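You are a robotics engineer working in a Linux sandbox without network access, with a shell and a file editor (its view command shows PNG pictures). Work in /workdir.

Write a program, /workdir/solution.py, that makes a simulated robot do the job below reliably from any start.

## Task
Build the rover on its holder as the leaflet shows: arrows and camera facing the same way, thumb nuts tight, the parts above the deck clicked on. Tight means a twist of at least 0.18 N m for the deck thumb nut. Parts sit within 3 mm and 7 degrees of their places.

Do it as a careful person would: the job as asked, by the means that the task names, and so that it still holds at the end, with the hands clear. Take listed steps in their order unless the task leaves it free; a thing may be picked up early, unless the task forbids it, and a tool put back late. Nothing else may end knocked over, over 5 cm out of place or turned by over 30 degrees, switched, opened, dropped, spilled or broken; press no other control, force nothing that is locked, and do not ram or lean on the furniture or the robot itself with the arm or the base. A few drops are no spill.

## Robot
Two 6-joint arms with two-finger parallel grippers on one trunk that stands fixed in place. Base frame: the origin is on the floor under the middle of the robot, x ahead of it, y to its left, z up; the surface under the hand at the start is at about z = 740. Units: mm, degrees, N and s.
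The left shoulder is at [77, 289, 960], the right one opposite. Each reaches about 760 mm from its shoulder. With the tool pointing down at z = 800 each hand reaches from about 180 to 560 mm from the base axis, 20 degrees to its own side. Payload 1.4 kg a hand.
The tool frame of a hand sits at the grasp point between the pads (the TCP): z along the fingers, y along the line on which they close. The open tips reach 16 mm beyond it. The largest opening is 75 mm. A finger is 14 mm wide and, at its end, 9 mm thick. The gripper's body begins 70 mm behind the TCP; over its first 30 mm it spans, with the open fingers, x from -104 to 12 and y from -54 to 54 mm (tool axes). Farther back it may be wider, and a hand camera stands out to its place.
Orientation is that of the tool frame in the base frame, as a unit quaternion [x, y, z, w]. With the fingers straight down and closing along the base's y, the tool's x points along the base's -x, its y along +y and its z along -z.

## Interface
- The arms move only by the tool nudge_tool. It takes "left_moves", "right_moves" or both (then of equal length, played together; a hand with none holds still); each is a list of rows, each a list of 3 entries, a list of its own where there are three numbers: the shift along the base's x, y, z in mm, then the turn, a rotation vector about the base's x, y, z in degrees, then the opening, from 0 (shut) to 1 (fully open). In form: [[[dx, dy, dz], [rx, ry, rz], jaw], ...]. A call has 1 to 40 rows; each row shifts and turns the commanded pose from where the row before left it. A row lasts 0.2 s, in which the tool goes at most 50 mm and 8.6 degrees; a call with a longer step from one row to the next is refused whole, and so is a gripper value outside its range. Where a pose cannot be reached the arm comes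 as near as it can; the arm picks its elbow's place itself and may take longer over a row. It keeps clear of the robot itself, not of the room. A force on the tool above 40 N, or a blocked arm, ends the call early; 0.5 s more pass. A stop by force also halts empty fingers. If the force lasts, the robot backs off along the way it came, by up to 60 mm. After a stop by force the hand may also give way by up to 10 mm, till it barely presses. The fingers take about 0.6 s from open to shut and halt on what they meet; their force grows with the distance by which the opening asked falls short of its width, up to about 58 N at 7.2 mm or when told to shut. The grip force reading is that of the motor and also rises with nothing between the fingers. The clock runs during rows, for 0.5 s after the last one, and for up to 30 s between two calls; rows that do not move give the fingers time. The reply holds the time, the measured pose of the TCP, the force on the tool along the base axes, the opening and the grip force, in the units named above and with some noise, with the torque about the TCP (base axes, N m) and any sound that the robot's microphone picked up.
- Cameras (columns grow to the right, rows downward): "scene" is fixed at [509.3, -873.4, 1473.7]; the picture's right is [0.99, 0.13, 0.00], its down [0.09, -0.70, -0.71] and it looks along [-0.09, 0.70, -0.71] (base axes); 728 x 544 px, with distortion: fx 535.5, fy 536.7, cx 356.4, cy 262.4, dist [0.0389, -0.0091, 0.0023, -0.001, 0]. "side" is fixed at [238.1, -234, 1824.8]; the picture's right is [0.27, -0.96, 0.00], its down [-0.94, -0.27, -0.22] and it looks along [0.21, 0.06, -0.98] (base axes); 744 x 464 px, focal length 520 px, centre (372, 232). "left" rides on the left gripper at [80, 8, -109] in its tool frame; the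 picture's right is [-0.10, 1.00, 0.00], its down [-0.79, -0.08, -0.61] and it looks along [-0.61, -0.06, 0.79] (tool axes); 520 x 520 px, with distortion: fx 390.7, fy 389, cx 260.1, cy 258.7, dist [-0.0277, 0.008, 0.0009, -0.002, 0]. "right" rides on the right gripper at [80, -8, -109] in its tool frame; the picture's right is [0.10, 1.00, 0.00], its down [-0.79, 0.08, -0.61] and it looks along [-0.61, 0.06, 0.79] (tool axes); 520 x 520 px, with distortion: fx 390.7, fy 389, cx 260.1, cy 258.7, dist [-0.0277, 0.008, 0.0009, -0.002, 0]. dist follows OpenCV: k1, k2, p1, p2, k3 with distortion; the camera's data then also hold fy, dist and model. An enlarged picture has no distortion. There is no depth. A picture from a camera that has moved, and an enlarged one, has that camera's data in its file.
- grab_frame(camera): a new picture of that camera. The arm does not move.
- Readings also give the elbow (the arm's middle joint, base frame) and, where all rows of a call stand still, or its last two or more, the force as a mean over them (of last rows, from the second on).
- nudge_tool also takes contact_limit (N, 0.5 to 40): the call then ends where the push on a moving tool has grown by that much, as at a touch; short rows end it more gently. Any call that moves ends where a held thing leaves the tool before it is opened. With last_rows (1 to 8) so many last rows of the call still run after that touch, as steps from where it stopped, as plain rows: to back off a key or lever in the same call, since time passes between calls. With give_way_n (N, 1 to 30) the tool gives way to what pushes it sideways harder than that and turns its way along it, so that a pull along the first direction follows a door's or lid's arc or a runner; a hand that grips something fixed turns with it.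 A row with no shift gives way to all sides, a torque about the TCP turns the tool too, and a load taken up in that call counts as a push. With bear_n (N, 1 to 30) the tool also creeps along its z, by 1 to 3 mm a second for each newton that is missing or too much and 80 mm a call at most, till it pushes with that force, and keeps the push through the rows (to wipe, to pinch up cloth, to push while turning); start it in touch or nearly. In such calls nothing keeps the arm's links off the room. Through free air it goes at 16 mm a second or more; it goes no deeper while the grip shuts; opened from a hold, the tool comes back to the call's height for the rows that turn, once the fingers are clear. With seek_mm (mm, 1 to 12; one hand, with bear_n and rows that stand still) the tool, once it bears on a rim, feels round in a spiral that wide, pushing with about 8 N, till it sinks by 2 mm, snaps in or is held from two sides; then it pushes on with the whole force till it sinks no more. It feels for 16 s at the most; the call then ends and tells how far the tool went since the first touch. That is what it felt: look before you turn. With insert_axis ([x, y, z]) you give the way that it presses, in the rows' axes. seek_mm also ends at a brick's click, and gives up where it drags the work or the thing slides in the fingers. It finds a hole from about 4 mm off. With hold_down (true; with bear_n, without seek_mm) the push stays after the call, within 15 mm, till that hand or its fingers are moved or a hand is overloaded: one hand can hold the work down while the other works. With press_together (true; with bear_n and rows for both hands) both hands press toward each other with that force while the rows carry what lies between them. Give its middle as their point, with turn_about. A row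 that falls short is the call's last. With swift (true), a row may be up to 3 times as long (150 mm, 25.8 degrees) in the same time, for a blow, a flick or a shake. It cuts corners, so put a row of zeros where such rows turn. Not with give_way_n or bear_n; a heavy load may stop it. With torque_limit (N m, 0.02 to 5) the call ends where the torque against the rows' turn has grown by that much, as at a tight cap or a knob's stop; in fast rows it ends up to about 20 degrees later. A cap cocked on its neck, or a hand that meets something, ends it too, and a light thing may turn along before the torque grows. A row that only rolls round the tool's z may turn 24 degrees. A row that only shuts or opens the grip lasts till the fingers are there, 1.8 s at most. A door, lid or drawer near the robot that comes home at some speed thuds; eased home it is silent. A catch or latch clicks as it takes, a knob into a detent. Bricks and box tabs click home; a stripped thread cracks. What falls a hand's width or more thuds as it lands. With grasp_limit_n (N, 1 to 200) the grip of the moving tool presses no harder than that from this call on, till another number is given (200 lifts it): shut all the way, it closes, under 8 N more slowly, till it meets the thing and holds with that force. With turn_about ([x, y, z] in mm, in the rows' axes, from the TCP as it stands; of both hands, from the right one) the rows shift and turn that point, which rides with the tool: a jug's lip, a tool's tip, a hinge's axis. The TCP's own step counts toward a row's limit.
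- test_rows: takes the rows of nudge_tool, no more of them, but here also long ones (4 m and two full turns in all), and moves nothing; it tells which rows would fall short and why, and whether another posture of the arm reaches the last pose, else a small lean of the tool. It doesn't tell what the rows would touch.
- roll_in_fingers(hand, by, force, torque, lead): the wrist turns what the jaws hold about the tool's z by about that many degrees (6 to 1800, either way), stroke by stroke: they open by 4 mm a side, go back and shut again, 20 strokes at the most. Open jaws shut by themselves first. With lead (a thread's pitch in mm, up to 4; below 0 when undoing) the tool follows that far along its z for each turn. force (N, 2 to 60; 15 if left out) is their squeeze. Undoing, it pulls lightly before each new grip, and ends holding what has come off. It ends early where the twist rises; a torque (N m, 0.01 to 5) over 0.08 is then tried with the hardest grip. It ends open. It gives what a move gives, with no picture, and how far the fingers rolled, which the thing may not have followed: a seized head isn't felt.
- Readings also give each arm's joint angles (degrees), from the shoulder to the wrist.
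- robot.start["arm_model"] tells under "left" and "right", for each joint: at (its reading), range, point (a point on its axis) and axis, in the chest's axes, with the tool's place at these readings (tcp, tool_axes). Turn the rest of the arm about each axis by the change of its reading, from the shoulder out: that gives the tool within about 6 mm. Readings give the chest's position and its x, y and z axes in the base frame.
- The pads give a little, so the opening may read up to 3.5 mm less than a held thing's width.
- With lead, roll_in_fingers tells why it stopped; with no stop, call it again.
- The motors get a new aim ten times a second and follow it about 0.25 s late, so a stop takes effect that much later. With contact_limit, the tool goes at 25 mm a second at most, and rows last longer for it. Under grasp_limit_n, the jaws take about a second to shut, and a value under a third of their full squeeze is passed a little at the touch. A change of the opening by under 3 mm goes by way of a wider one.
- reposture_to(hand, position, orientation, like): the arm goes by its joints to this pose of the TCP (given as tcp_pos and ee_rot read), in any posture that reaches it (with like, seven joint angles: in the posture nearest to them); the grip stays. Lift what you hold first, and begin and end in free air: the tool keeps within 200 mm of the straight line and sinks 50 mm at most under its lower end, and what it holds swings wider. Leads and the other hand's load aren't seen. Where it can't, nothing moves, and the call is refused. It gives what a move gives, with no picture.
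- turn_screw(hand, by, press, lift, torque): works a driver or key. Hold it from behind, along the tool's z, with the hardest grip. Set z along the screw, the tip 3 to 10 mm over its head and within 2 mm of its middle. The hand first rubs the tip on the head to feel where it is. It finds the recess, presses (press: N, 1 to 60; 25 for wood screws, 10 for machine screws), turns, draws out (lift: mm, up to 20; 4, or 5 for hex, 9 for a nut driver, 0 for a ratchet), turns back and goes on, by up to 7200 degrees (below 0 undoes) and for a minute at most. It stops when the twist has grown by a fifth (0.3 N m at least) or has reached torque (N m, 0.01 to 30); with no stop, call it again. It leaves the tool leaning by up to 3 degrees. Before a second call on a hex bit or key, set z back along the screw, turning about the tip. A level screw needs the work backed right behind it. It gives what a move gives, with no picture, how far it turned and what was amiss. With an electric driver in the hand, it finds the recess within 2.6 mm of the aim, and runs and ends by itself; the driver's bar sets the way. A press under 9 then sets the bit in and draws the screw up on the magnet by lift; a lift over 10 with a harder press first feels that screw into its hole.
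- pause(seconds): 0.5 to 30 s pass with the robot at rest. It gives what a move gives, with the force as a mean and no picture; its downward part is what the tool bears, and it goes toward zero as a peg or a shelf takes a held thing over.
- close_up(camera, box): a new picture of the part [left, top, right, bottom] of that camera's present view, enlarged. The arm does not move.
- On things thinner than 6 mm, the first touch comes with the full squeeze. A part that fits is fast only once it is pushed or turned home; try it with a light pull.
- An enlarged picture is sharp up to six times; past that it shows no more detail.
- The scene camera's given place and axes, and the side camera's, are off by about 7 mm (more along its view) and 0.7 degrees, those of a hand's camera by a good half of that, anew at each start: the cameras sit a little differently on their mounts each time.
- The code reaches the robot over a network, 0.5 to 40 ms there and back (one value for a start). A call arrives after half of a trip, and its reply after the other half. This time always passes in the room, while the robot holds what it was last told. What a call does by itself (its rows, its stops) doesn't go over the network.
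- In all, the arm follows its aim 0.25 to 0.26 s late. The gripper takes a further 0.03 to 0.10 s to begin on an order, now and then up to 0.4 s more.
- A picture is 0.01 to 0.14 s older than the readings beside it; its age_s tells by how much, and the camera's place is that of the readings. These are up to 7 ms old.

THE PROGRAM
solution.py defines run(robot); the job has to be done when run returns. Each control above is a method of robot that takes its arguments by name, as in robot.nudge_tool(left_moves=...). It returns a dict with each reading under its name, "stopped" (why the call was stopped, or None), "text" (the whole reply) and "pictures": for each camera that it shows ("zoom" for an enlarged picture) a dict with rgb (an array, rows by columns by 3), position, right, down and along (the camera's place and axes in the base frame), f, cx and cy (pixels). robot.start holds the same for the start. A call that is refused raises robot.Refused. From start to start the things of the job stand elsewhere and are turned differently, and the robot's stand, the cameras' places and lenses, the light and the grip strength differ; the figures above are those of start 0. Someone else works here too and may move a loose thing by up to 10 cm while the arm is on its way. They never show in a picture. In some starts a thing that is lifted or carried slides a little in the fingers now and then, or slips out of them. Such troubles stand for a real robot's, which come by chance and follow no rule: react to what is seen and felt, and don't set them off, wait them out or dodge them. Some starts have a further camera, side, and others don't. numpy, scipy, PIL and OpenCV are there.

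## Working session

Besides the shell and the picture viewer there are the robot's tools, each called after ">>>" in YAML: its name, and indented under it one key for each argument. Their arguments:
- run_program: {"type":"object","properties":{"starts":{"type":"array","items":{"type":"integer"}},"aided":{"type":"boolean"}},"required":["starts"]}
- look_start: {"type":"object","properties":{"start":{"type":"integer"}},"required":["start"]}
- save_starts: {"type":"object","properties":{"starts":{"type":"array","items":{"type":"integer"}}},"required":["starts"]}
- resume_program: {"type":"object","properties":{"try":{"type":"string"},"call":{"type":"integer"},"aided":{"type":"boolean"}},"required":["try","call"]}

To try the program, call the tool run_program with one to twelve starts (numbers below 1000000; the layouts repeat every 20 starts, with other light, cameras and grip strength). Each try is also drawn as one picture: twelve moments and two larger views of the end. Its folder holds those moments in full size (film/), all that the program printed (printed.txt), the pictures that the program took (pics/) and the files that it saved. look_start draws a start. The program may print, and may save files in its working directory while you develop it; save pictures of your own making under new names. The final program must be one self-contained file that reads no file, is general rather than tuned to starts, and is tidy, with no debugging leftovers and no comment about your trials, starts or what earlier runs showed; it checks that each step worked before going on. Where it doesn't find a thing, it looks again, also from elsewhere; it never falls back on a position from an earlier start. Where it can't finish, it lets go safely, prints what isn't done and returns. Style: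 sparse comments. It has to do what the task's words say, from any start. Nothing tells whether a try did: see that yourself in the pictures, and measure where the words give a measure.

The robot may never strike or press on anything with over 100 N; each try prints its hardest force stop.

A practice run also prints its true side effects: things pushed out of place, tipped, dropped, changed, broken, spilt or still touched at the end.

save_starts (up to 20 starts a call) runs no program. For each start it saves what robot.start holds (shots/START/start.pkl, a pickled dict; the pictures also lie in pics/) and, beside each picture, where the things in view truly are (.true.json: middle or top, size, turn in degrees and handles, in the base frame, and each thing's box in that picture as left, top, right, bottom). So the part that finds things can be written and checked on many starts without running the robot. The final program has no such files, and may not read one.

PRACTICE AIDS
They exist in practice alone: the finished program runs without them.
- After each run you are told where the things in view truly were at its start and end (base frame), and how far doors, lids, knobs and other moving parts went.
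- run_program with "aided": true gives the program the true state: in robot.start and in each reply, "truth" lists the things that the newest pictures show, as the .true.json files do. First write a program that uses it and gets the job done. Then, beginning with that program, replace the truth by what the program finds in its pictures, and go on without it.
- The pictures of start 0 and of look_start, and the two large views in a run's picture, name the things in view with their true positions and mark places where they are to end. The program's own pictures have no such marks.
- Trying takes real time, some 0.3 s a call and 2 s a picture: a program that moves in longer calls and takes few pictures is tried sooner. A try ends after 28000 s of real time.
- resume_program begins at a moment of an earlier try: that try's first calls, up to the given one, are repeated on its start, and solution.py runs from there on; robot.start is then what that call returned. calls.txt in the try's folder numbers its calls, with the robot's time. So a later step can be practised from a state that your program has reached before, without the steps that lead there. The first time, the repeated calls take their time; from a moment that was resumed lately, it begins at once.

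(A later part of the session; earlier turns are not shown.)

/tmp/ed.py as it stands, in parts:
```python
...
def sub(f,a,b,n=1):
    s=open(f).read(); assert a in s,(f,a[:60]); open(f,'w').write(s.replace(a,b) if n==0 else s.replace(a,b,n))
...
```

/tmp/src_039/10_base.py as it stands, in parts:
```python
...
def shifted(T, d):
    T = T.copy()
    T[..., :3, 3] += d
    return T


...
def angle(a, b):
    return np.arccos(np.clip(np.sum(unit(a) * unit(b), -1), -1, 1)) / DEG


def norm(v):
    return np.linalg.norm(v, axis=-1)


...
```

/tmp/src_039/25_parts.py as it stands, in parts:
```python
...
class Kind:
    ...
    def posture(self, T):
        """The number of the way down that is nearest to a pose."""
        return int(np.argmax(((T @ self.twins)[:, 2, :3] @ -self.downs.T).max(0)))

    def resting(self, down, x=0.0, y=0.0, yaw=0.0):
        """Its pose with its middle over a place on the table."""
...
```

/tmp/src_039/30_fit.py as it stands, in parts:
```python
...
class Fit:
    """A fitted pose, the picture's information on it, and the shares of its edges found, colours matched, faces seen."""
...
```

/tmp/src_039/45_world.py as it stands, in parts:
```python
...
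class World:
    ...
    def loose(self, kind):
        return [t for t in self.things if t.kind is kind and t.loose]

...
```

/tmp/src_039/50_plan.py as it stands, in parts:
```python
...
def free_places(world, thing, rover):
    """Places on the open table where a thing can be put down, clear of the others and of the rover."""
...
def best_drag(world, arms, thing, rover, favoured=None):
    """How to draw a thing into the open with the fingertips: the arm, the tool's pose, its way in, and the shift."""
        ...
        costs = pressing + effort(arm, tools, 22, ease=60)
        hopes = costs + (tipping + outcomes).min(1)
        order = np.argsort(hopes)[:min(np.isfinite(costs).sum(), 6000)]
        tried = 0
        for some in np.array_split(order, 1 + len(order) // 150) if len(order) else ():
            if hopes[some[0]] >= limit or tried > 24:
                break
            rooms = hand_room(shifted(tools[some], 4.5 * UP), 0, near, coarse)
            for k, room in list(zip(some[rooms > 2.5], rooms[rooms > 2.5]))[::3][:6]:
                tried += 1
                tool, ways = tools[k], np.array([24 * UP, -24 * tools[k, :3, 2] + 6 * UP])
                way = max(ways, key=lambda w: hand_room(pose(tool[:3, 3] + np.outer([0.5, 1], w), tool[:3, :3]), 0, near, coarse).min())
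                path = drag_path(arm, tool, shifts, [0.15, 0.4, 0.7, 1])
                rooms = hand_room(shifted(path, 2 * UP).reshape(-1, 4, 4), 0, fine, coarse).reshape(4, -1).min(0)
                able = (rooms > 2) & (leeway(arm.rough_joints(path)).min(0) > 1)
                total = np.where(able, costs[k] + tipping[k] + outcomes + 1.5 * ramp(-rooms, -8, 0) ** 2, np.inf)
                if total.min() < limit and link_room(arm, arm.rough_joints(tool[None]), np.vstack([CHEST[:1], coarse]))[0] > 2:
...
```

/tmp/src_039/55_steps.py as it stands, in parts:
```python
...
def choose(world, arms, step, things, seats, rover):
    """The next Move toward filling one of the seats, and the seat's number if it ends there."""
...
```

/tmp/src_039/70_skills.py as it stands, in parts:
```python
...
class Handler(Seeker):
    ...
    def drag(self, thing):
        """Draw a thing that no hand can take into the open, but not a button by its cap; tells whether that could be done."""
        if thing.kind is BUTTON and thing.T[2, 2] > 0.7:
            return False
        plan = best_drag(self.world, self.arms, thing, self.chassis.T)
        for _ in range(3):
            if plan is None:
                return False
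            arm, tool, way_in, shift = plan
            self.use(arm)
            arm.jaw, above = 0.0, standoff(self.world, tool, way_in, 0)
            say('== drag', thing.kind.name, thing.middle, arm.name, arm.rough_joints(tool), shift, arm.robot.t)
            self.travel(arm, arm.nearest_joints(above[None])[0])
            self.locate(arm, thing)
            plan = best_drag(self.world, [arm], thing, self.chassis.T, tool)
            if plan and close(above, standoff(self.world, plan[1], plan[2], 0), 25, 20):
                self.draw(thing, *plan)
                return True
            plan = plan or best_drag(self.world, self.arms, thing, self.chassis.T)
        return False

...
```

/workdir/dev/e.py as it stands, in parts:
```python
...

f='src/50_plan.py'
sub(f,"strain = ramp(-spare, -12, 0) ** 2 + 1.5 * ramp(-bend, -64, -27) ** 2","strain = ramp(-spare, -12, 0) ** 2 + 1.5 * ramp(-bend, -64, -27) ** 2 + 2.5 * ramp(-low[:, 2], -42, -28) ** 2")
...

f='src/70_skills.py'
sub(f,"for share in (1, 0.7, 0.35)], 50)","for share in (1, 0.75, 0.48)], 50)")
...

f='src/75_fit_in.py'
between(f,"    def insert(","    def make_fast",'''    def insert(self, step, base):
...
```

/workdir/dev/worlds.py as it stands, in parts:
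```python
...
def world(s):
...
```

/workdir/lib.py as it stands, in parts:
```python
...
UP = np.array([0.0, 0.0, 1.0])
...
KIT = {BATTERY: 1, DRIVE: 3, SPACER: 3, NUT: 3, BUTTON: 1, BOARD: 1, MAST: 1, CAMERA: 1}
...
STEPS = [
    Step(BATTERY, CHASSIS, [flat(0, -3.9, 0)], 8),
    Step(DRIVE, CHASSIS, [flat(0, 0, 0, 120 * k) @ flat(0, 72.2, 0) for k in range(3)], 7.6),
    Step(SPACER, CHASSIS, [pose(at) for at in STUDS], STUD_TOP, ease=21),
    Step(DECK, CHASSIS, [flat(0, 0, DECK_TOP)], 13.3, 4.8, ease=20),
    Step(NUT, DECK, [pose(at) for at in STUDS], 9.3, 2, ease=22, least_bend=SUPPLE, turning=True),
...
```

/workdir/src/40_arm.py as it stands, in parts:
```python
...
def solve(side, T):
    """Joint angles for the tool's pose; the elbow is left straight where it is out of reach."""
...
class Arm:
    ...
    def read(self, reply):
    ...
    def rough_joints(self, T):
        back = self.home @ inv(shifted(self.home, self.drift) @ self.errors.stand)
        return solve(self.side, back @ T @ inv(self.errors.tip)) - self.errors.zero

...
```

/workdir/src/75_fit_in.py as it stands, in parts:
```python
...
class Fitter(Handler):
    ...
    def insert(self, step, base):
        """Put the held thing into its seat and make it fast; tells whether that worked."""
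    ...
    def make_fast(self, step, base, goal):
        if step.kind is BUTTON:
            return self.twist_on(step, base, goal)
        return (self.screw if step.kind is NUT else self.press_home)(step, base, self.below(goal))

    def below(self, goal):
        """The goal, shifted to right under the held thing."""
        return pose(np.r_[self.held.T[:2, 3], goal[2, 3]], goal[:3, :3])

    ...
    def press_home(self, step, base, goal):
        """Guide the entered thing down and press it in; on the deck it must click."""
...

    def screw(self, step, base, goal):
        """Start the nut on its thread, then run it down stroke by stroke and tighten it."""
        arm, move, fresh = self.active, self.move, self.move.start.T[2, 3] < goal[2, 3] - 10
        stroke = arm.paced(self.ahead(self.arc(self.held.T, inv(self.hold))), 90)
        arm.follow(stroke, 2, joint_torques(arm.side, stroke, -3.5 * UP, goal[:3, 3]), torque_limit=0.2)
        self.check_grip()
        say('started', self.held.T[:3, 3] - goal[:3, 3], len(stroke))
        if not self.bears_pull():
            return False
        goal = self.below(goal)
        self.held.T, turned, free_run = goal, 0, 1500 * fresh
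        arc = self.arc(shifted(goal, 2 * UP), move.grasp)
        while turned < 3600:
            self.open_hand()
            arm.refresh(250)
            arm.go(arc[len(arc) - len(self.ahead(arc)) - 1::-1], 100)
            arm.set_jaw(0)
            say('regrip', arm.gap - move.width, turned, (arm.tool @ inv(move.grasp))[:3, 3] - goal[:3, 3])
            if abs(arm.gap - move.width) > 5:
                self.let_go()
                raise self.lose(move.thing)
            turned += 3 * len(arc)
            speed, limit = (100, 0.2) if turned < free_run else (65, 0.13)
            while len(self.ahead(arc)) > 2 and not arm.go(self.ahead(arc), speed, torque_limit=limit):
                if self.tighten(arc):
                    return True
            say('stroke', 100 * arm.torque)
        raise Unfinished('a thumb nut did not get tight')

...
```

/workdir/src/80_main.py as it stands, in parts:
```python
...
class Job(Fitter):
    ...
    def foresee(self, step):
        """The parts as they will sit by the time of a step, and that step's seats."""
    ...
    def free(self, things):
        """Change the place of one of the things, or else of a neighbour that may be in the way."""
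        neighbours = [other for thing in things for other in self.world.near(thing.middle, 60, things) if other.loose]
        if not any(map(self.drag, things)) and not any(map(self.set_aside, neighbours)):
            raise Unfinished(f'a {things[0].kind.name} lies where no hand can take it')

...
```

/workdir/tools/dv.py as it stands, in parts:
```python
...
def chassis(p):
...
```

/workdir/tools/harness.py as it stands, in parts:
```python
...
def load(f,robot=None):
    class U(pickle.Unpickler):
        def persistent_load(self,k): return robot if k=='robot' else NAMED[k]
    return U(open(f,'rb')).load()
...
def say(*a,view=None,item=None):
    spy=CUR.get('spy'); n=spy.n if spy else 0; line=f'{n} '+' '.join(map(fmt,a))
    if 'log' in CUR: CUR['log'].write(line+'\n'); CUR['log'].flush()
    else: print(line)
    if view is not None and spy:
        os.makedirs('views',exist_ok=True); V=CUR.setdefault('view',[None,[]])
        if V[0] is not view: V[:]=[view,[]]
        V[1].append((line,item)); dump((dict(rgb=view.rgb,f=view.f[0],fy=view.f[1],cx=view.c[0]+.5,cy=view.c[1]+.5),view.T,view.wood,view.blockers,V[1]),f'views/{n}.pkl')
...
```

```bash
cd /workdir; cat src/30_fit.py src/35_table.py
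```

```text
# ---------------------------------------------------------------- fitting shapes to pictures

def ramp(x, low, high):
    return np.clip((x - low) / (high - low), 0, 1)


def hues(rgb):
    """Red against green, green against blue, and brightness, all as logarithms."""
    t = np.log(cv2.GaussianBlur(rgb.astype(np.float32), (0, 0), 0.8) + 8)
    return np.stack([t[..., 0] - t[..., 1], t[..., 1] - t[..., 2], t[..., 1]], -1)


def wood_hue(pictures):
    """The table's hues as one camera shows them."""
    h = np.vstack([hues(p['rgb'])[::4, ::4].reshape(-1, 3) for p in pictures])
    h = h[(h[:, 0] > 0.03) & (h[:, 0] < 0.3) & (h[:, 1] > 0.15) & (h[:, 1] < 0.5) & (h[:, 2] > 4.6)]
    return np.median(h, 0) if len(h) > 200 else np.array([0.13, 0.28, 5.2])


class View:
    """An undistorted picture, the camera's pose, its wood hues, and the (shape, pose) pairs that hide things in it."""

    def __init__(self, picture, T, wood, blockers=()):
        self.rgb, self.T, self.wood, self.blockers = picture['rgb'], T, wood, list(blockers)
        self.f = np.array([picture['f'], picture.get('fy', picture['f'])], float)
        self.c = np.array([picture['cx'], picture['cy']]) - 0.5
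        self.size = np.array(self.rgb.shape[1::-1])

    def project(self, X):
        C = apply(inv(self.T), X)
        return C[..., :2] / np.maximum(C[..., 2:], 1.0) * self.f + self.c

    def rays(self, uv):
        d = (np.asarray(uv, float) - self.c) / self.f
        return np.concatenate([d, np.ones(d.shape[:-1] + (1,))], -1) @ self.T[:3, :3].T

    def at_height(self, uv, z):
        d = self.rays(uv)
        return self.T[:3, 3] + d * ((z - self.T[2, 3]) / np.minimum(d[..., 2:], -1e-3))

    def scale(self, X):
        return self.f[0] / max(apply(inv(self.T), X)[2], 1.0)

    def inside(self, uv, margin=0):
        return np.all((uv >= margin) & (uv <= self.size - 1 - margin), -1)

    def hidden(self, X, blockers=(), grow=1.0):
        out = np.zeros(len(X), bool)
        for shape, T in self.blockers + list(blockers):
            back = inv(T)
            out |= shape.hides(apply(back, self.T[:3, 3]), apply(back, X), grow)
        return out

    def cover(self, items, grow=0):
        """The pixels that the (shape, pose) pairs take up."""
        mask = np.zeros(self.rgb.shape[:2], np.uint8)
        for shape, T in items:
            for solid in shape.solids:
                X = apply(T, solid.points)
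                X = X[apply(inv(self.T), X)[:, 2] > 5]
                if len(X) > 2:
                    corners = self.project(X).clip(-9999, 9999).round().astype(np.int32)
                    cv2.fillConvexPoly(mask, cv2.convexHull(corners), 1)
        return cv2.dilate(mask, np.ones((2 * grow + 1,) * 2, np.uint8)) > 0

    @functools.lru_cache(maxsize=5)
    def shares(self):
        """How far each pixel could be each of the colours, from 0 to 1."""
        a, b, light = np.moveaxis(hues(self.rgb) - self.wood.astype(np.float32), -1, 0)
        woody = (np.abs(a) < 0.07) & (np.abs(b) < 0.06) & (light > -0.6)
        light = light - (np.percentile(light[woody], 65) - 0.04 if woody.mean() > 0.08 else 0)
        green, blue, red = ramp(-a, 0.2, 0.32) * ramp(b, -0.25, -0.1), ramp(-b, 0.42, 0.55), ramp(a, 0.25, 0.45)
        yellow = ramp(b - 2 * a.clip(max=0), 0.15, 0.25) * ramp(b, -0.08, 0) * ramp(a, -0.25, -0.18) * (1 - red)
        plain = np.clip(1 - green - blue - red - yellow, 0, 1)
        dark, pale = ramp(-light, 0.6, 0.9), ramp(-b, 0.07, 0.15)
        wood = plain * (1 - pale) * (1 - dark)
        return np.array([
            wood, plain * np.maximum(dark, pale * ramp(-light, 0.15, 0.45)),
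            plain * pale * ramp(light, -1.2, -0.9) * ramp(-light, -0.2, 0.05), plain * pale * ramp(light, -1.05, -0.65),
            plain - wood, green, blue, red, yellow, wood * ramp(b + a, 0.1, 0.16), np.ones_like(a)], np.float32)

    @functools.lru_cache(maxsize=6)
    def tones(self, blur):
        """The picture in a space where steps of hue count more than steps of shade."""
        t = np.log(cv2.GaussianBlur(self.rgb.astype(np.float32), (0, 0), blur) + 40)
        return t @ np.array([[0.4, 1.1, -0.8], [0.4, -1.1, -0.8], [0.2, 0, 1.6]], np.float32)

    @functools.lru_cache(maxsize=3)
    def contrast(self, blur):
        """Edge strength from 0 to 1 in eight directions, widened by about blur pixels."""
        fine = max(0.8, blur / 3)
        t = self.tones(fine)
        gx, gy = (cv2.Sobel(t, cv2.CV_32F, *d, scale=fine / 3) for d in ((1, 0), (0, 1)))
        xx, xy, yy = (cv2.transform(product, np.ones((1, 3))) for product in (gx * gx, gx * gy, gy * gy))
        maps = []
        for c, s in spin(2, np.arange(8) * 22.5)[:, :2, 0].tolist():
            along = xx * (c * c) + xy * (2 * c * s) + yy * (s * s)
            share = along / (xx + yy + 1e-6)
            m = along / (along + 0.02) * share * share * share
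            m = cv2.dilate(m, cv2.getStructuringElement(cv2.MORPH_ELLIPSE, (int(blur) | 1,) * 2))
            maps.append(cv2.GaussianBlur(m, (0, 0), blur / 2))
        return np.array(maps)


def look_up(image, uv):
    maps = uv.reshape(-1, 2).astype(np.float32)
    pad = -len(maps) % 256
    maps = np.vstack([maps, np.zeros((pad, 2), np.float32)]).reshape(-1, 256, 2)
    out = cv2.remap(image, maps, None, cv2.INTER_LINEAR, borderMode=cv2.BORDER_REPLICATE)
    return out.reshape((-1,) + image.shape[2:])[:uv.size // 2].reshape(uv.shape[:-1] + image.shape[2:])


def pick_pixels(view, maps, which, uv):
    u, v = (np.clip(uv[..., i].round().astype(int), 0, view.size[i] - 1) for i in (0, 1))
    return maps[which, v, u]


def edge_points(view, shape, T, count=300, blockers=(), margin=3):
    """Points on the visible edges: place in the shape, pixel, outward normal in the picture, colour."""
    eye = apply(inv(T), view.T[:3, 3])
    E = shape.edges
    front = np.einsum('ij,ikj->ik', eye - E[:, 0], E[:, 2:]) > 0
    use = np.nonzero((front[:, 0] != front[:, 1]) | (front.all(1) & shape.sharp))[0]
    ends = view.project(apply(T, E[use, :2].reshape(-1, 3))).reshape(-1, 2, 2)
    lengths = norm(np.diff(ends.clip(-100, view.size + 100), axis=1)[:, 0]) + 1e-6
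    total = np.cumsum(lengths)
    s = np.arange(0.5, total[-1], max(2.0, total[-1] / (2 * count))) if len(use) else np.zeros(0)
    k = np.searchsorted(total, s)
    X = E[use[k], 1] + (E[use[k], 0] - E[use[k], 1]) * ((total[k] - s) / lengths[k])[:, None]
    uv = view.project(apply(T, X))
    keep = np.nonzero(view.inside(uv, margin))[0]
    keep = keep[~view.hidden(apply(T, X[keep]), blockers)]
    keep = keep[~shape.hides(eye, X[keep])]
    k, X, uv = k[keep], X[keep], uv[keep]
    normal = unit((ends[k, 1] - ends[k, 0])[:, ::-1] * [1, -1])
    outward = np.sum(normal * (uv - view.project(apply(T, shape.middles[use[k]]))), 1)
    return X, uv, normal * np.where(outward < 0, -1, 1)[:, None], shape.colours[use[k]]


def face_points(view, shape, T, fineness=10):
    """Points on the faces turned to the camera: place in the world, colour, and the area in mm2 that each shows."""
    spacing = shape.radius / fineness
    X, normals, colours = shape.skin(spacing)
    eye = apply(inv(T), view.T[:3, 3])
    facing = np.sum(normals * unit(eye - X), 1)
    keep = np.nonzero((facing > 0.05) & (colours != COLOURS.index('any')))[0]
    keep = keep[~shape.hides(eye, X[keep])]
    return apply(T, X[keep]), colours[keep], facing[keep] * spacing ** 2


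def find_edges(view, uv, normal, colours, reach):
    """The offset along each normal to the likeliest edge within reach, and how clear that edge is."""
    step = max(0.5, reach / 12)
    blur = 0.8 if step < 1.2 else 1.6
    s = np.arange(-int((reach + 2) / step), int((reach + 2) / step) + 1) * step
    line = uv[:, None] + s[:, None] * normal[:, None]
    side = normal[:, None, ::-1] * [1, -1]
    tones = view.tones(blur)
    g = norm(sum(look_up(tones, line + k * side + normal[:, None] * blur) -
                 look_up(tones, line + k * side - normal[:, None] * blur) for k in (-2, 0, 2)) / 3)
    peak = np.zeros_like(g, bool)
    peak[:, 1:-1] = (g[:, 1:-1] >= g[:, :-2]) & (g[:, 1:-1] > g[:, 2:])
    within = pick_pixels(view, view.shares(), colours[:, None], line - 2 * normal[:, None])
    clear = g * g / (g * g + 0.012) * peak * view.inside(line, 1) * (0.3 + 0.7 * within)
    best = np.argmax(clear * np.sqrt(g) * np.exp(-(s / reach) ** 2), 1).clip(1, len(s) - 2)
    a, b, c = (g[np.arange(len(g)), best + k] for k in (-1, 0, 1))
    fine = np.clip((a - c) / np.minimum(2 * (a - 2 * b + c), -1e-6), -0.5, 0.5)
    return s[best] + fine * step, clear[np.arange(len(g)), best]


def pixel_slopes(view, T, X, normal):
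    """How the points move along their normals as the pose twists (in its own axes)."""
    M = inv(view.T) @ T
    C = apply(M, X)
    n = normal * view.f
    d = (np.c_[n, -np.sum(n * C[:, :2], 1) / C[:, 2]] / C[:, 2:]) @ M[:3, :3]
    return np.c_[d, np.cross(X, d) * DEG]


def information(T, shift, turn, axes=np.eye(3), about=(0, 0, 0)):
    """Prior on a twist of T, from the spreads of its shift (of the point about) and its turn along the given axes."""
    R = axes.T @ T[:3, :3]
    A = np.block([[R, R @ np.cross(np.asarray(about, float), np.eye(3)) * DEG], [np.zeros((3, 3)), R]])
    A = A / np.r_[np.broadcast_to(shift, 3), np.broadcast_to(turn, 3)][:, None]
    return A.T @ A


class Fit:
    """A fitted pose, the picture's information on it, and the shares of its edges found, colours matched, faces seen."""

    def __init__(self, view, shape, T, blockers=(), info=np.zeros((6, 6)), found=0.0):
        self.T, self.info, self.found = T, info, found
        X, colours, area = face_points(view, shape, T)
        uv = view.project(X)
        shown = area * (view.inside(uv) & ~view.hidden(X, blockers))
        self.area = shown.sum()
        self.seen = self.area / max(area.sum(), 1)
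        self.match = shown @ pick_pixels(view, view.shares(), colours, uv) / max(self.area, 1)
        self.wooden = shown @ pick_pixels(view, view.shares(), 0, uv) / max(self.area, 1)
        self.score = self.found * self.match


def refine(view, shape, T, prior, centre=None, blockers=(), reaches=(8, 5, 4, 3, 2.5), count=300):
    """Pull the shape's edges onto those in the view; prior is the information on a twist away from centre."""
    centre = T if centre is None else centre
    for reach in reaches:
        X, uv, normal, colours = edge_points(view, shape, T, count, blockers)
        if len(X) < 8:
            return Fit(view, shape, T, blockers)
        offset, clear = find_edges(view, uv, normal, colours, reach)
        J = pixel_slopes(view, T, X, normal)
        away, step = pose_twist(inv(centre) @ T), np.zeros(6)
        for width in np.array([1, 0.6, 0.4, 0.3]) * reach + 0.3:
            w = clear * min(1, 40 / len(X)) / (1 + ((offset - J @ step) / width) ** 2) ** 2 / (0.4 + 0.08 * reach) ** 2
            info = J.T @ (J * w[:, None])
            step = np.linalg.solve(info + prior, J.T @ (w * offset) - prior @ away)
        T = T @ twist_pose(step)
    near = np.abs(offset - J @ step) < np.clip(0.4 * view.scale(T[:3, 3]), 1.0, 2.0)
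    return Fit(view, shape, T, blockers, info, np.mean(np.minimum(2 * clear, 1) * near))


def slide(view, shape, poses, span, taken=(), level=True):
    """Shift each pose by up to span mm to where colours and edges suit best; gives the poses, the best first."""
    scale = view.scale(apply(poses[0], shape.centre))
    step = int(np.clip(max(span * scale / 16, shape.radius * scale / 50), 1, 8))
    n = max(1, int(span * scale / step))
    g = np.arange(-n, n + 1) * step
    blank = view.cover(view.blockers + list(taken))[::step, ::step]

    def windows(maps, unknown):
        maps = np.pad(np.where(blank, np.float32(unknown), maps[:, ::step, ::step]),
                      [(0, 0)] + [(2 * n + 1, 2 * n + 1)] * 2, constant_values=unknown)
        return np.lib.stride_tricks.sliding_window_view(maps, (2 * n + 1,) * 2, (1, 2))

    def gather(maps, which, uv, weights):
        u, v = np.clip(np.round(uv / step).astype(int) + n + 1, 0, np.array(maps.shape[2:0:-1]) - 1).T
        return np.einsum('i,ijk->jk', (weights / weights.sum()).astype(np.float32), maps[which, v, u])

    shares, edges = windows(view.shares(), 0.45), windows(view.contrast(min(2 * step, 8)), 0.1)
    bare = View(dict(rgb=view.rgb, f=view.f[0], fy=view.f[1], cx=view.c[0] + 0.5, cy=view.c[1] + 0.5), view.T, view.wood)
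    results = []
    for T in poses:
        X, colours, area = face_points(view, shape, T, 7)
        _, uv, normal, _ = edge_points(bare, shape, T, 100, margin=-span * scale)
        if len(uv) < 8 or not len(X):
            continue
        which = np.round(np.arctan2(normal[:, 1], normal[:, 0]) * 8 / np.pi).astype(int) % 8
        score = gather(edges, which, uv, np.ones(len(uv))) + gather(shares, colours, view.project(X), area)
        score *= 1 - 0.03 * (g[:, None] ** 2 + g ** 2) / (span * scale) ** 2
        j, i = np.unravel_index(np.argmax(score), score.shape)
        middle = apply(T, shape.centre)
        across = view.T[:3, :3] @ [g[i], g[j], 0] / view.scale(middle)
        moved = view.at_height(view.project(middle + across), middle[2]) - middle if level else across
        results.append((score[j, i], shifted(T, moved)))
    return [T for _, T in sorted(results, key=lambda r: -r[0])] or list(poses)


# ---------------------------------------------------------------- what lies on the table

CELL = 3.0
GRID = np.stack(np.meshgrid(np.arange(120, 900, CELL), np.arange(-880, 620, CELL), indexing='ij'), -1)
SHOULDERS = np.array([[60, 300], [60, -300]])
IN_REACH = norm(GRID[:, :, None] - SHOULDERS).min(-1) < 800


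def disc(radius):
    return cv2.getStructuringElement(cv2.MORPH_ELLIPSE, (2 * int(radius / CELL) + 1,) * 2)


def regions(mask, least):
    """The connected parts of a map that cover at least so many mm2, the largest first."""
    _, labels, stats, _ = cv2.connectedComponentsWithStats(mask.astype(np.uint8))
    return [labels == k for k in np.argsort(-stats[:, 4]) if k and stats[k, 4] * CELL ** 2 >= least]


def on_map(layer, xy):
    index = np.clip(np.round((np.asarray(xy)[..., :2] - GRID[0, 0]) / CELL), 0, np.array(layer.shape) - 1).astype(int)
    return layer[index[..., 0], index[..., 1]]


class Map:
    """The colours that the views show on a level plane, leaving out what the known (shape, pose) pairs cover."""

    def __init__(self, views, known=(), z=TABLE):
        X = np.concatenate([GRID, np.full(GRID.shape[:2] + (1,), z)], -1)
        self.count = np.zeros(GRID.shape[:2], np.float32)
        total = np.zeros((len(COLOURS),) + GRID.shape[:2], np.float32)
        self.bare = np.zeros(GRID.shape[:2], bool)
        for view in views:
            uv = view.project(X)
            use = view.inside(uv, 2) & (norm(X - view.T[:3, 3]) < 2.2 * (view.T[2, 3] - z))
            u, v = uv[use].round().astype(int).T
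            shown = ~(view.cover(view.blockers, 8) | view.cover(known, int(4 * view.f[0] / (view.T[2, 3] - z))))[v, u]
            use[use] = shown
            shares = view.shares()[:, v[shown], u[shown]]
            total[:, use] += shares
            self.count[use] += 1
            self.bare[use] |= shares[0] > 0.6
        self.share = dict(zip(COLOURS, total / np.maximum(self.count, 1)))
        wood = cv2.morphologyEx(self.bare.astype(np.uint8), cv2.MORPH_OPEN, disc(12))
        self.table = np.zeros_like(wood)
        if wood.any():
            cv2.fillConvexPoly(self.table, cv2.convexHull(cv2.findNonZero(wood)), 1)
        self.table = self.table > 0
        self.covered = (self.count > 0) & ~self.bare & (cv2.erode(self.table.astype(np.uint8), disc(6)) > 0)

    def plates(self, colour):
        """The likeliest middles of a plate of this colour, the best first."""
        share = np.where(self.count > 0, 2 * self.share[colour] * self.table - 1, 0).astype(np.float32)
        inner, outer = (cv2.filter2D(share, -1, disc(r).astype(np.float32)) for r in (95, 135))
        score = (inner - 0.8 * (outer - inner).clip(0)) / disc(95).sum() * IN_REACH
        places = []
        while score.max() > 0.05 and len(places) < 3:
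            places.append(GRID[np.unravel_index(np.argmax(score), score.shape)])
            score[norm(GRID - places[-1]) < 120] = 0
        return places

    def fixtures(self):
        """The large things that aren't parts, such as the leaflet."""
        whole = cv2.morphologyEx(self.covered.astype(np.uint8), cv2.MORPH_CLOSE, disc(6))
        core = cv2.morphologyEx(whole, cv2.MORPH_OPEN, disc(42))
        return (cv2.morphologyEx(whole, cv2.MORPH_OPEN, disc(9)) & cv2.dilate(core, disc(30))) > 0

    def gaps(self):
        """The unexplained strips that are longer than any part, such as the gap between two tables."""
        strips = np.zeros_like(self.covered)
        for patch in regions(cv2.morphologyEx(self.covered.astype(np.uint8), cv2.MORPH_CLOSE, disc(9)), 1500):
            breadth, length = np.sqrt(12 * np.linalg.eigvalsh(np.cov(GRID[patch].T)))
            strips |= patch & (length > 130) & (breadth < 0.3 * length)
        return strips

    def spots(self, within):
        """The middles of the small unexplained patches, each with its area and the colours seen there."""
        odd = (self.count > 0) & (self.share['wood'] + self.share['blue'] < 0.55) & within & IN_REACH
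        odd = odd.astype(np.uint8)
        odd = cv2.morphologyEx(cv2.morphologyEx(odd, cv2.MORPH_CLOSE, disc(3)), cv2.MORPH_OPEN, disc(3))
        return [(GRID[patch].mean(0), patch.sum() * CELL ** 2, {c: self.share[c][patch].mean() for c in COLOURS})
                for patch in regions(odd, 110)]


def best_views(views, point, radius, taken=()):
    """The views that show the surroundings of a point, the clearest first."""
    X = point + np.vstack([ring(radius, 0, n=8), ring(radius / 2, radius / 2, n=4)])
    marks = [np.mean(v.inside(v.project(X), 3) & ~v.hidden(X, taken, 3)) for v in views]
    worth = [m ** 4 / norm(v.T[:3, 3] - point) for m, v in zip(marks, views)]
    return [views[k] for k in np.argsort(worth)[::-1] if marks[k] > 0.3]


def clearance(kind, T):
    return apply(T, kind.shape.points)[:, 2].min() - TABLE


def lying(kind, T):
    """What is known of a thing's pose from its lying on the table."""
    loose = kind is DRIVE or T[2, 2] < 0.99 or kind is not CHASSIS and clearance(kind, T) > 12
    return information(T, (8, 8, 6 if loose else 1.2), (10, 10, 12) if loose else (1, 1, 12), about=kind.shape.centre)


def postures(kind, place, fallen, floor):
    """Lists of poses in which a thing may lie at a place, the likeliest list first."""
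    def turned(down, lift=0.0):
        period = kind.period if abs(down[2]) == 1 else 360
        yaws = np.arange(0, period or 1, 6 if kind.shape.radius > 80 else 15)
        return [shifted(kind.resting(unit(down), *place[:2], yaw), (floor - TABLE + lift) * UP) for yaw in yaws]

    yield turned(kind.downs[0], CHASSIS_TOP - 5 - TABLE if kind is CHASSIS else 0)
    if kind is DRIVE:
        yield [T for x in (-0.5, 0, 0.5) for y in (-0.65, -0.3, 0.05) for T in turned([x, y, -1.01], 3)]
    if fallen:
        yield from map(turned, kind.downs[1:])


def search(view, kind, place, span, taken=(), fallen=False, floor=TABLE):
    """The best Fit of a thing of this kind that lies within span mm of a place."""
    best = None
    for poses in postures(kind, place, fallen, floor):
        fits = [settle(view, kind, T, taken) for T in slide(view, kind.shape, poses, span, taken)[:2 + len(poses) // 70]]
        fit = max(fits, key=lambda fit: fit.score)
        if best is None or fit.score > best.score + (0.1 if fit.T[2, 2] < 0.6 < best.T[2, 2] else 0):
            best = fit
        if kind is DRIVE and (best.score < 0.2 or best.score > 0.72) and not fallen:
            break
    return right_way_round(view, kind, best, taken)


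def right_way_round(view, kind, fit, taken):
    """The best of the Fits that a thing which looks much alike from several sides allows."""
    turns = range(kind.alike, 360, kind.alike) if kind.alike else ()
    fit = max([fit] + [settle(view, kind, fit.T @ flat(0, 0, 0, yaw), taken) for yaw in turns], key=lambda f: f.score)
    return settle(view, kind, by_arrow(view, kind, fit.T), taken) if kind in (CHASSIS, DECK) else fit


def by_arrow(view, kind, T):
    """A plate's pose, turned by sixths until its arrow is where the view shows yellow."""
    corners = kind.shape.pieces[1].points
    poses = T @ pose(R=spin(2, np.arange(0, 360, 60)))
    uv = view.project(apply(poses, (corners + 2 * corners.mean(0)) / 3).reshape(-1, 3))
    yellow = (pick_pixels(view, view.shares(), COLOURS.index('yellow'), uv) * view.inside(uv)).reshape(6, -1).mean(1)
    return poses[np.argmax(yellow)] if yellow.max() > yellow[0] + 0.5 else T


def grounded(kind, T):
    """The pose moved onto the table, unless it seems to lie on something else."""
    drop = clearance(kind, T)
    return T if drop > (0 if kind is DRIVE else 9) else shifted(T, -drop * UP)


def settle(view, kind, T, taken=()):
    first = np.clip(0.12 * kind.shape.radius * view.scale(T[:3, 3]), 5, 16)
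    return refine(view, kind.shape, T, lying(kind, T), blockers=taken, reaches=np.geomspace(first, 2.5, 6))


def gain(fit):
    return fit.area * (2 * fit.match - 1) * fit.found


def convincing(fit):
    return fit.found > 0.55 and fit.match > 0.66 and fit.seen > (0.28 if fit.found > 0.7 and fit.match > 0.8 else 0.45)


def confirming(fit):
    """Less will do for a thing that is already known to be there."""
    return fit.found > 0.5 and fit.match > (0.48 if fit.found > 0.6 else 0.6) and fit.seen > (0.12 if fit.found > 0.68 else 0.35)
```

```bash
cd /workdir; cat > tools/final.py <<'E'
# builds the tidy single file from src/: python3 tools/final.py OUT
import ast,sys,glob,re,builtins
text=''.join(open(f).read() for f in sorted(glob.glob('/workdir/src/*.py')))
L=text.split('\n'); drop=set()
hook=lambda n:isinstance(n,ast.Expr) and isinstance(n.value,ast.Call) and getattr(n.value.func,'id','') in('say','checkpoint')
for node in ast.walk(ast.parse(text)):
    if hook(node): drop|=set(range(node.lineno,node.end_lineno+1))
    if isinstance(node,(ast.If,ast.For,ast.While)):
        if node.orelse and all(map(hook,node.orelse)):
            k=node.orelse[0].lineno-1; assert L[k-1].strip()=='else:'; drop.add(k)
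        assert not all(map(hook,node.body)),node.lineno
out='\n'.join(l for i,l in enumerate(L,1) if i not in drop).rstrip('\n')+'\n'
tree=ast.parse(out); open(sys.argv[1],'w').write(out)
names=[n for n in ast.walk(tree) if isinstance(n,ast.Name)]; attrs=[n for n in ast.walk(tree) if isinstance(n,ast.Attribute)]
loaded={n.id for n in names if isinstance(n.ctx,ast.Load)}; aload={n.attr for n in attrs if isinstance(n.ctx,ast.Load)}
defined={n.id for n in names if not isinstance(n.ctx,ast.Load)}|set(dir(builtins))
for n in ast.walk(tree):
    if isinstance(n,(ast.FunctionDef,ast.ClassDef)):
        defined.add(n.name)
        if n.name not in loaded|aload and not n.name.startswith('__') and n.name!='run': print('unused def',n.name)
    if isinstance(n,ast.arg): defined.add(n.arg)
    if isinstance(n,ast.ExceptHandler): defined.add(n.name)
    if isinstance(n,ast.alias):
        a=n.asname or n.name; defined.add(a)
        if a not in loaded: print('unused import',a)
    if isinstance(n,ast.FunctionDef):
        own=[m for m in ast.walk(n) if isinstance(m,ast.Name)]; ld={m.id for m in own if isinstance(m.ctx,ast.Load)}
        for v in {m.id for m in own if isinstance(m.ctx,ast.Store)}|{a.arg for a in n.args.args}:
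            if v not in ld and v not in('_','self'): print('unused local',n.name,v)
for n in tree.body:
    if isinstance(n,ast.Assign):
        for m in ast.walk(n):
            if isinstance(m,ast.Name) and isinstance(m.ctx,ast.Store) and m.id not in loaded: print('unused global',m.id)
for a in {n.attr for n in attrs if isinstance(n.ctx,ast.Store)}-aload: print('unused attr',a)
print('undefined',loaded-defined); print('lines',out.count('\n'),'longest',max(map(len,out.split('\n'))),'over 130:',sum(len(l)>130 for l in out.split('\n')))
E
python3 tools/final.py /tmp/final.py; awk 'length>130{print FNR": "length}' /tmp/final.py | tr '\n' ' '; grep -n "#" /tmp/final.py | grep -v -- "-----"
```

```text
unused local best_drag room
unused local drag shift
unused local screw step
unused local screw base
unused attr info
undefined set()
lines 2592 longest 139 over 130: 11
291: 131 294: 135 878: 131 1243: 134 1320: 139 1537: 131 1625: 131 1668: 136 1760: 131 2247: 135 2530: 133 359:# Where each part can be pinched: the point, the axis along which the fingers close, the width, and a cost.
```

```bash
cd /workdir; cat > dev/slips.py <<'E'
import sys,re,glob,os
sys.path[:0]=['/workdir','/workdir/tools']
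from harness import *
for run in sorted(glob.glob('/workdir/runs/03[6-9]_start*')+glob.glob('/workdir/runs/04*_start*')):
    if not os.path.exists(run+'/calls.pkl'): continue
    calls={c[0]:c for c in load(run+'/calls.pkl')}
    L=open(run+'/say.txt').read().split('\n'); kind=None; out=[]; closed=None
    for i,l in enumerate(L):
        w=l.split()
        if len(w)>2 and w[1]=='==': kind=l.split('==')[1].split('[')[0].split()[-1]; arm='left' if ' left ' in l else 'right'; closed=None
        if len(w)>2 and w[1]=='closed': closed=int(w[0])
        if 'TEXT' in l and ('left the' in l or 'held thing' in l) and closed:
            r=calls[int(w[0])][3]; lost=any('LOST' in m for m in L[i:i+3])
            out.append(f"{kind}@{w[0]}(+{int(w[0])-closed},z{r[arm+'_tcp_pos'][2]:.0f},{'LOST' if lost else 'kept'})")
    print(os.path.basename(run)[:3],run.split('start')[1],' '.join(out))
E
./py dev/slips.py | cut -c1-250; grep -h "TEXT" runs/039_start192/say.txt | grep -v "twist\|snap" | cut -c1-330 | head
```

```text
036 120 
036 121 drive@124(+1,z811,LOST)
036 122 drive@122(+1,z815,LOST)
036 124 
036 125 
036 128 
036 129 drive@105(+2,z858,LOST) deck@658(+2,z881,LOST)
036 134 
036 135 
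036 136 drive@265(+1,z825,LOST)
037 143 drive@183(+1,z828,LOST) spacer@269(+2,z863,LOST)
037 146 
037 147 
037 150 
037 151 
037 152 battery@174(+4,z868,LOST) drive@345(+2,z839,LOST) drive@361(+1,z815,LOST) drive@393(+1,z830,LOST) deck@586(+1,z812,LOST)
037 153 
037 157 
037 158 
037 159 
038 163 
038 166 drive@242(+1,z822,LOST) deck@399(+2,z891,LOST)
038 170 nut@621(+2,z806,kept) camera@928(+4,z803,LOST)
038 172 
038 177 
039 180 
039 183 deck@567(+3,z893,LOST)
039 186 
039 187 drive@236(+1,z823,LOST)
039 191 
039 192 drive@124(+2,z883,LOST)
039 197 
124 nudge_tool TEXT stopped in row 9 (left hand): the held thing left the tool; the commanded pose is now the measured one
138 nudge_tool TEXT stopped in row 1 (left hand): the held thing left the tool; the commanded pose is now the measured one
577 nudge_tool TEXT stopped in row 5 (right hand): the torque grew by the amount asked; the commanded pose is now the measured one
662 nudge_tool TEXT stopped in row 9 (right hand): the torque grew by the amount asked; the commanded pose is now the measured one
778 nudge_tool TEXT stopped in row 4 (right hand): the torque grew by the amount asked; the commanded pose is now the measured one
785 nudge_tool TEXT stopped in row 4 (right hand): the torque grew by the amount asked; the commanded pose is now the measured one
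```

```bash
cd /workdir; cat > /tmp/e2.py <<'E'
import sys; sys.path.insert(0,'/workdir/tools')
from ed import *
sub('src/50_plan.py',"for k, room in list(zip(some[rooms > 2.5], rooms[rooms > 2.5]))[::3][:6]:","for k in some[rooms > 2.5][::3][:6]:")
sub('src/70_skills.py',"""            arm, tool, way_in, shift = plan
""","""            arm, tool, way_in, _ = plan
""")
sub('src/70_skills.py',"arm.rough_joints(tool), shift, arm.robot.t)","arm.rough_joints(tool), plan[3], arm.robot.t)")
f='src/75_fit_in.py'
sub(f,"""        return (self.screw if step.kind is NUT else self.press_home)(step, base, self.below(goal))
""","""        return self.screw(self.below(goal)) if step.kind is NUT else self.press_home(step, base, self.below(goal))
""")
sub(f,"def screw(self, step, base, goal):","def screw(self, goal):")
f='src/30_fit.py'
sub(f,'''    """A fitted pose, the picture's information on it, and the shares of its edges found, colours matched, faces seen."""

    def __init__(self, view, shape, T, blockers=(), info=np.zeros((6, 6)), found=0.0):
        self.T, self.info, self.found = T, info, found
''','''    """A fitted pose, and the shares of its edges found, its colours matched and its faces seen."""

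    def __init__(self, view, shape, T, blockers=(), found=0.0):
        self.T, self.found = T, found
''')
sub(f,"""            info = J.T @ (J * w[:, None])
            step = np.linalg.solve(info + prior, J.T @ (w * offset) - prior @ away)
""","""            step = np.linalg.solve(J.T @ (J * w[:, None]) + prior, J.T @ (w * offset) - prior @ away)
""")
sub(f,"return Fit(view, shape, T, blockers, info, np.mean","return Fit(view, shape, T, blockers, np.mean")
E
python3 /tmp/e2.py; python3 tools/final.py /tmp/final.py; awk 'length>130{print FNR": "$0}' /tmp/final.py; cat dev/fake.py dev/worlds.py
```

```text
undefined set()
lines 2591 longest 139 over 130: 11
291:     return Shape(finger(-1, gap) + finger(1, gap) + [block(58, max(54, gap / 2 + 27), -100, -55, 'black', (-46, 0), edges='none')])
294: FINGER = Shape([Solid([[x, y, z] for z, back, thickness in ((16, -7, 9), (-58.5, -78, 27)) for x in (back, 7) for y in (0, thickness)],
877:     SPREAD = np.r_[20, 20, 10, 1, 1, 3, 0.01, [1.5] * 2, [3] * 3, 0.001, [0.1] * 2, [0.7] * 2, 0.1, [0.06] * 6, [2] * 3, [0.3] * 3]
1242:             fits = [search(view, kind, GRID[patch].mean(0), 12 + kind.shape.radius / 2, others, True, top + lift) for lift in (2, 22)]
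1319:             for depth, extra, first in ((9, 0, 0), (12.5, 0.35, 0), (15.5, 1.6, 3.75)) + ((17, 1.5, 0), (20, 1.7, 2.5)) * (kind is BUTTON):
1536:         cost = errand[order, None] + cheapest(firsts, poses, grasps) + (cheapest(nexts, poses, grasps) if onward or posture else 0)
1624:     inland = np.minimum(on_map(world.open_table, ends) - thing.shape.radius - 10, on_map(world.open_table, ends - shifts / 2) - 15)
1667:                 way = max(ways, key=lambda w: hand_room(pose(tool[:3, 3] + np.outer([0.5, 1], w), tool[:3, :3]), 0, near, coarse).min())
1759:         if np.any((norm(offs[:, :2]) < 6) & (np.abs(offs[:, 2] - step.depth / 2) < step.depth / 2 + 6) & (norm(offs[:, 3:]) < 15)):
2246:         beside = sides[np.argmax(hand_room(shifted(sides, step.depth * UP) @ inv(self.hold), self.move.width, site.fine, site.coarse))]
2529:                 fit = refine(view, thing.shape, seat, information(seat, 1.5, 1.5), blockers=world.bodies(thing.middle, 130, [thing]))
# offline: planning part of make_room for all layouts
from harness import *
sys.path.insert(0,'dev'); from worlds import world
class R: t=0
for s in map(int,sys.argv[1:]):
    b=world(s); w=b.world; out=[]; t0=time.time(); lib.say=lambda *a,**k:None
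    for a in b.arms: a.robot=R
    short={k.name:n-len(w.loose(k)) for k,n in KIT.items() if n!=len(w.loose(k))}
    if short: out.append(str(short))
    if s==6: print([t.middle for t in w.loose(NUT)],b.chassis.T[:3,3])
    def take(m): b.move=m; out.append(f'{m.thing.kind.name[-6:]}>{m.arm.name[0]}{m.cost:.1f}'); return True
    def put(planned=True): b.move.thing.T=b.move.goal
    def drag(th):
        if th.kind is BUTTON: return False
        r=best_drag(w,b.arms,th,b.chassis.T); out.append(f'{th.kind.name[-6:]} drag {r[3][:2].round() if r else "**NONE**"}')
        if r: th.T=shifted(th.T,r[3])
        return bool(r)
    b.take,b.put_down,b.drag=take,put,drag; b.hunt=lambda *a,**k:False
    for st in STEPS[1:]: b.make_room(st)
    out.append(f'| {time.time()-t0:.0f}s |'); n=0
    try:
      for st in STEPS:
        for i in range(12):
            seats=b.open_seats(st)
            if not seats: break
            m,k=choose(w,b.arms,st,w.loose(st.kind),seats,b.chassis.T)
            if m is None: b.free(w.loose(st.kind)); continue
            n+=1; m.thing.T=m.goal
            if m.cost>4.4: out.append(f'{st.kind.name[-6:]} c{m.cost:.1f}')
            if k is not None: m.thing.T=seats[k]; m.thing.loose=False; b.fitted[st.kind,k]=m.thing
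        else: out.append('**LOOP**'); break
    except Unfinished as e: out.append(f'**{e}**')
    print(s,n,f'{time.time()-t0:.0f}s','; '.join(out),flush=True)
from harness import *
from dv import KIND,true_pose,mont
from lay import truth
sys.path.insert(0,'dev'); from stock import frame,draw,CH
import glob
def world(s):
    own=True
    if os.path.exists(f'/tmp/w{s}.pkl'): b=load(f'/tmp/w{s}.pkl')
    elif os.path.exists(f'runs/033_start{s}/ck56.pkl'): b=load(f'runs/033_start{s}/ck56.pkl')
    else: b=load('/tmp/w1.pkl'); own=False
    w=b.world; b.__class__=Job; b.fitted={}; b.held=None
    c=CH.get(s%20,(450,-130,-90))
    if not own:
        F=frame(1,b); w.things=[b.chassis]; w.furniture=CHEST; w.doubts=[]; b.chassis.T=F@flat(c[0],c[1],768,c[2])@flat(0,4,0)
        w.open_table=CELL*distance_transform_edt((GRID[...,0]>175)&(GRID[...,0]<850)&(GRID[...,1]>-700)&(GRID[...,1]<480))
    elif abs(wrap(yaw_of(b.chassis.T)-c[2]))>20: b.chassis.T=b.chassis.T@flat(0,0,0,round(wrap(c[2]-yaw_of(b.chassis.T))/60)*60)
    F=frame(s,b); b.chassis.T[2,3]=CHASSIS_TOP
    for th in list(w.things):
        if th.loose and not [t for t in truth(s) if KIND.get(t['name']) is th.kind and norm(apply(F,t['centre'])-th.middle)<18]: w.things.remove(th)
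    for t in truth(s):
        k=KIND.get(t['name'])
        if k in PINCHES and not [th for th in w.things if th.kind is k and norm(apply(F,t['centre'])-th.middle)<18]: w.things.append(Thing(k,F@true_pose(t)))
    for th in w.things:
        th.failures=[]; th.misses=0
        if th.loose and th.kind is not DRIVE or th.kind is REST: th.T[2,3]+=TABLE-apply(th.T,th.shape.points)[:,2].min()
    return b
if __name__=='__main__':
    ims=[]
    for s in range(20):
        b=world(s); ims.append(cv2.resize(draw(b)[20:,40:-40],None,fx=.6,fy=.6,interpolation=cv2.INTER_AREA))
        print(s,[(t.kind.name[-6:],'far',int(norm(t.middle[:2]-SHOULDERS).min()),int(t.middle[1])) for t in b.world.things if t.loose and norm(t.middle[:2]-SHOULDERS).min()>675],
          [(t.kind.name[-6:],'near',int(norm(t.middle[:2]-b.chassis.T[:2,3]))) for t in b.world.things if t.loose and norm(t.middle[:2]-b.chassis.T[:2,3])<150])
    mont(ims,'v/a.png',4,labels=[str(s) for s in range(20)])
```

```bash
cd /workdir; cat > dev/fallen.py <<'E'
# offline: can a fallen part of each kind and posture be planned back?
from harness import *
sys.path.insert(0,'dev'); from worlds import world
class R: t=0
lib.say=lambda *a,**k:None
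rng=np.random.default_rng(int(os.environ.get('SEED',0)))
kinds=[k for k in KIT if len(sys.argv)<2 or k.name.split()[-1] in sys.argv[1:]]
for kind in kinds:
  for pk,down in list(enumerate(kind.downs))[1:]:
   for rep in range(2):
    b=world(1); w=b.world; out=[]; t0=time.time()
    for a in b.arms: a.robot=R
    st=next(s for s in STEPS if s.kind is kind); parts,seats=b.foresee(st)
    before=[s.kind for s in STEPS[:STEPS.index(st)]]
    w.things=[t for t in w.things if not(t.loose and t.kind in before)]
    for p in parts: p.loose=False; w.things.append(p); b.fitted[p.kind,len([1 for k,_ in b.fitted if k is p.kind])]=p
    th=w.loose(kind)[0]; w.things=[t for t in w.things if t is th or t.kind is not kind]
    places,_=free_places(w,th,b.chassis.T); places=places[norm(places-b.chassis.T[:2,3])<300]; xy=places[rng.integers(len(places))]
    th.T=kind.resting(down,*xy,rng.uniform(0,360))
    def drag(th):
        r=best_drag(w,b.arms,th,b.chassis.T); out.append(f'drag {r[3][:2].round() if r else "**NONE**"}')
        if r: th.T=shifted(th.T,r[3])
        return bool(r)
    b.drag=drag; b.set_aside=lambda t:False
    try:
        for i in range(6):
            m,k=choose(w,b.arms,st,[th],{0:seats[0]},b.chassis.T)
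            if m is None: b.free([th]); continue
            out.append(f'{m.arm.name[0]}{m.cost:.1f} {angle((th.T@m.grasp)[:3,2],-UP):.0f}/{angle((m.goal@m.grasp)[:3,2],-UP):.0f} p{kind.posture(m.goal)}'); th.T=m.goal
            if k is not None: break
        else: out.append('**LOOP**')
    except Unfinished as e: out.append(f'**{e}**')
    print(kind.name,pk,down.round(1),xy,f'{time.time()-t0:.0f}s','; '.join(out),flush=True)
E
timeout 560 ./py dev/fallen.py nut board button spacer camera mast
```

```text
spacer 1 [1. 0. 0.] [528.  80.] 4s l5.3 34/56 p0; r0.2 0/0 p0
spacer 1 [1. 0. 0.] [456. 128.] 2s l5.3 49/41 p0; r0.2 0/0 p0
thumb nut 1 [1. 0. 0.] [ 288. -112.] 8s r7.0 7/7 p1; l4.8 37/52 p0; r0.4 0/0 p0
thumb nut 1 [1. 0. 0.] [ 288. -328.] 3s r4.9 37/52 p0; r0.4 0/0 p0
thumb nut 2 [0. 0. 1.] [408. 104.] 5s l11.3 52/38 p1; l4.8 37/52 p0; r0.4 0/0 p0
thumb nut 2 [0. 0. 1.] [ 456. -400.] 5s r12.0 52/38 p1; r4.9 37/52 p0; r0.4 0/0 p0
stop button 1 [1. 0. 0.] [ 432. -304.] 4s r4.5 37/52 p0; r0.4 0/0 p0
stop button 1 [1. 0. 0.] [528. 152.] 6s l6.1 8/8 p1; l4.4 37/52 p0; r0.4 0/0 p0
stop button 2 [0. 0. 1.] [ 384. -280.] 7s r9.1 37/52 p1; l4.4 37/52 p0; r0.4 0/0 p0
stop button 2 [0. 0. 1.] [ 528. -400.] 7s r9.1 38/52 p1; l4.4 37/52 p0; r0.4 0/0 p0
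driver board 1 [0.  0.9 0.5] [ 528. -328.] 4s drag [-80.   0.]; drag [-80.   0.]; drag [-35.  35.]; drag [ -0. -25.]; drag [-6. 24.]; drag [ 18. -18.]; **LOOP**
driver board 1 [0.  0.9 0.5] [ 360. -376.] 4s drag [-21.  77.]; drag [ -6. -24.]; drag [ 0. 25.]; drag [ 22. -13.]; drag [-22.  12.]; drag [ 22. -13.]; **LOOP**
driver board 2 [0. 0. 1.] [ 336. -376.] 6s drag [ 0. 80.]; drag [ -6. -24.]; drag [ 0. 25.]; drag [ 18. -18.]; drag [-18.  18.]; drag [ 18. -18.]; **LOOP**
driver board 2 [0. 0. 1.] [ 384. -328.] 6s drag [-43.  25.]; drag [ -6. -24.]; drag [ 0. 25.]; drag [ 22. -13.]; drag [-22.  12.]; drag [ 22. -13.]; **LOOP**
mast 1 [1. 0. 0.] [ 288. -376.] 0s r2.5 38/52 p0; r0.0 0/0 p0
mast 1 [1. 0. 0.] [ 336. -376.] 0s r2.5 38/52 p0; r0.0 0/0 p0
mast 2 [1.  0.  0.2] [360.  80.] 0s l4.0 48/52 p0; r0.0 0/0 p0
mast 2 [1.  0.  0.2] [ 480. -328.] 1s r5.8 3/8 p1; l2.6 38/52 p0; r0.0 0/0 p0
camera 1 [1. 0. 0.] [528.  80.] 1s l7.0 8/8 p1; l4.0 37/52 p0; r0.1 7/7 p0
camera 1 [1. 0. 0.] [ 600. -232.] 0s r3.7 52/38 p0; r0.1 7/7 p0
camera 2 [-1. -0. -0.] [ 552. -352.] 1s r7.0 15/15 p2; l3.4 52/38 p0; r0.1 7/7 p0
camera 2 [-1. -0. -0.] [ 504. -352.] 0s r3.9 52/38 p0
camera 3 [-0. -1. -0.] [456. 104.] 0s l3.0 52/38 p0; r0.1 7/7 p0
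camera 3 [-0. -1. -0.] [504.  56.] 1s l5.9 15/15 p3; l3.0 52/38 p0; r0.1 7/7 p0
camera 4 [0.  1.  0.1] [408.  80.] 0s l4.8 34/60 p0; r0.1 7/7 p0
camera 4 [0.  1.  0.1] [432.  32.] 0s l4.9 34/60 p0; r0.1 7/7 p0
camera 5 [0. 0. 1.] [ 456. -376.] 2s r5.8 0/0 p5; l10.5 52/33 p4; l4.9 34/60 p0; r0.1 7/7 p0
camera 5 [0. 0. 1.] [384. 104.] 1s l9.3 37/53 p3; l3.6 37/52 p0; r0.1 7/7 p0
```

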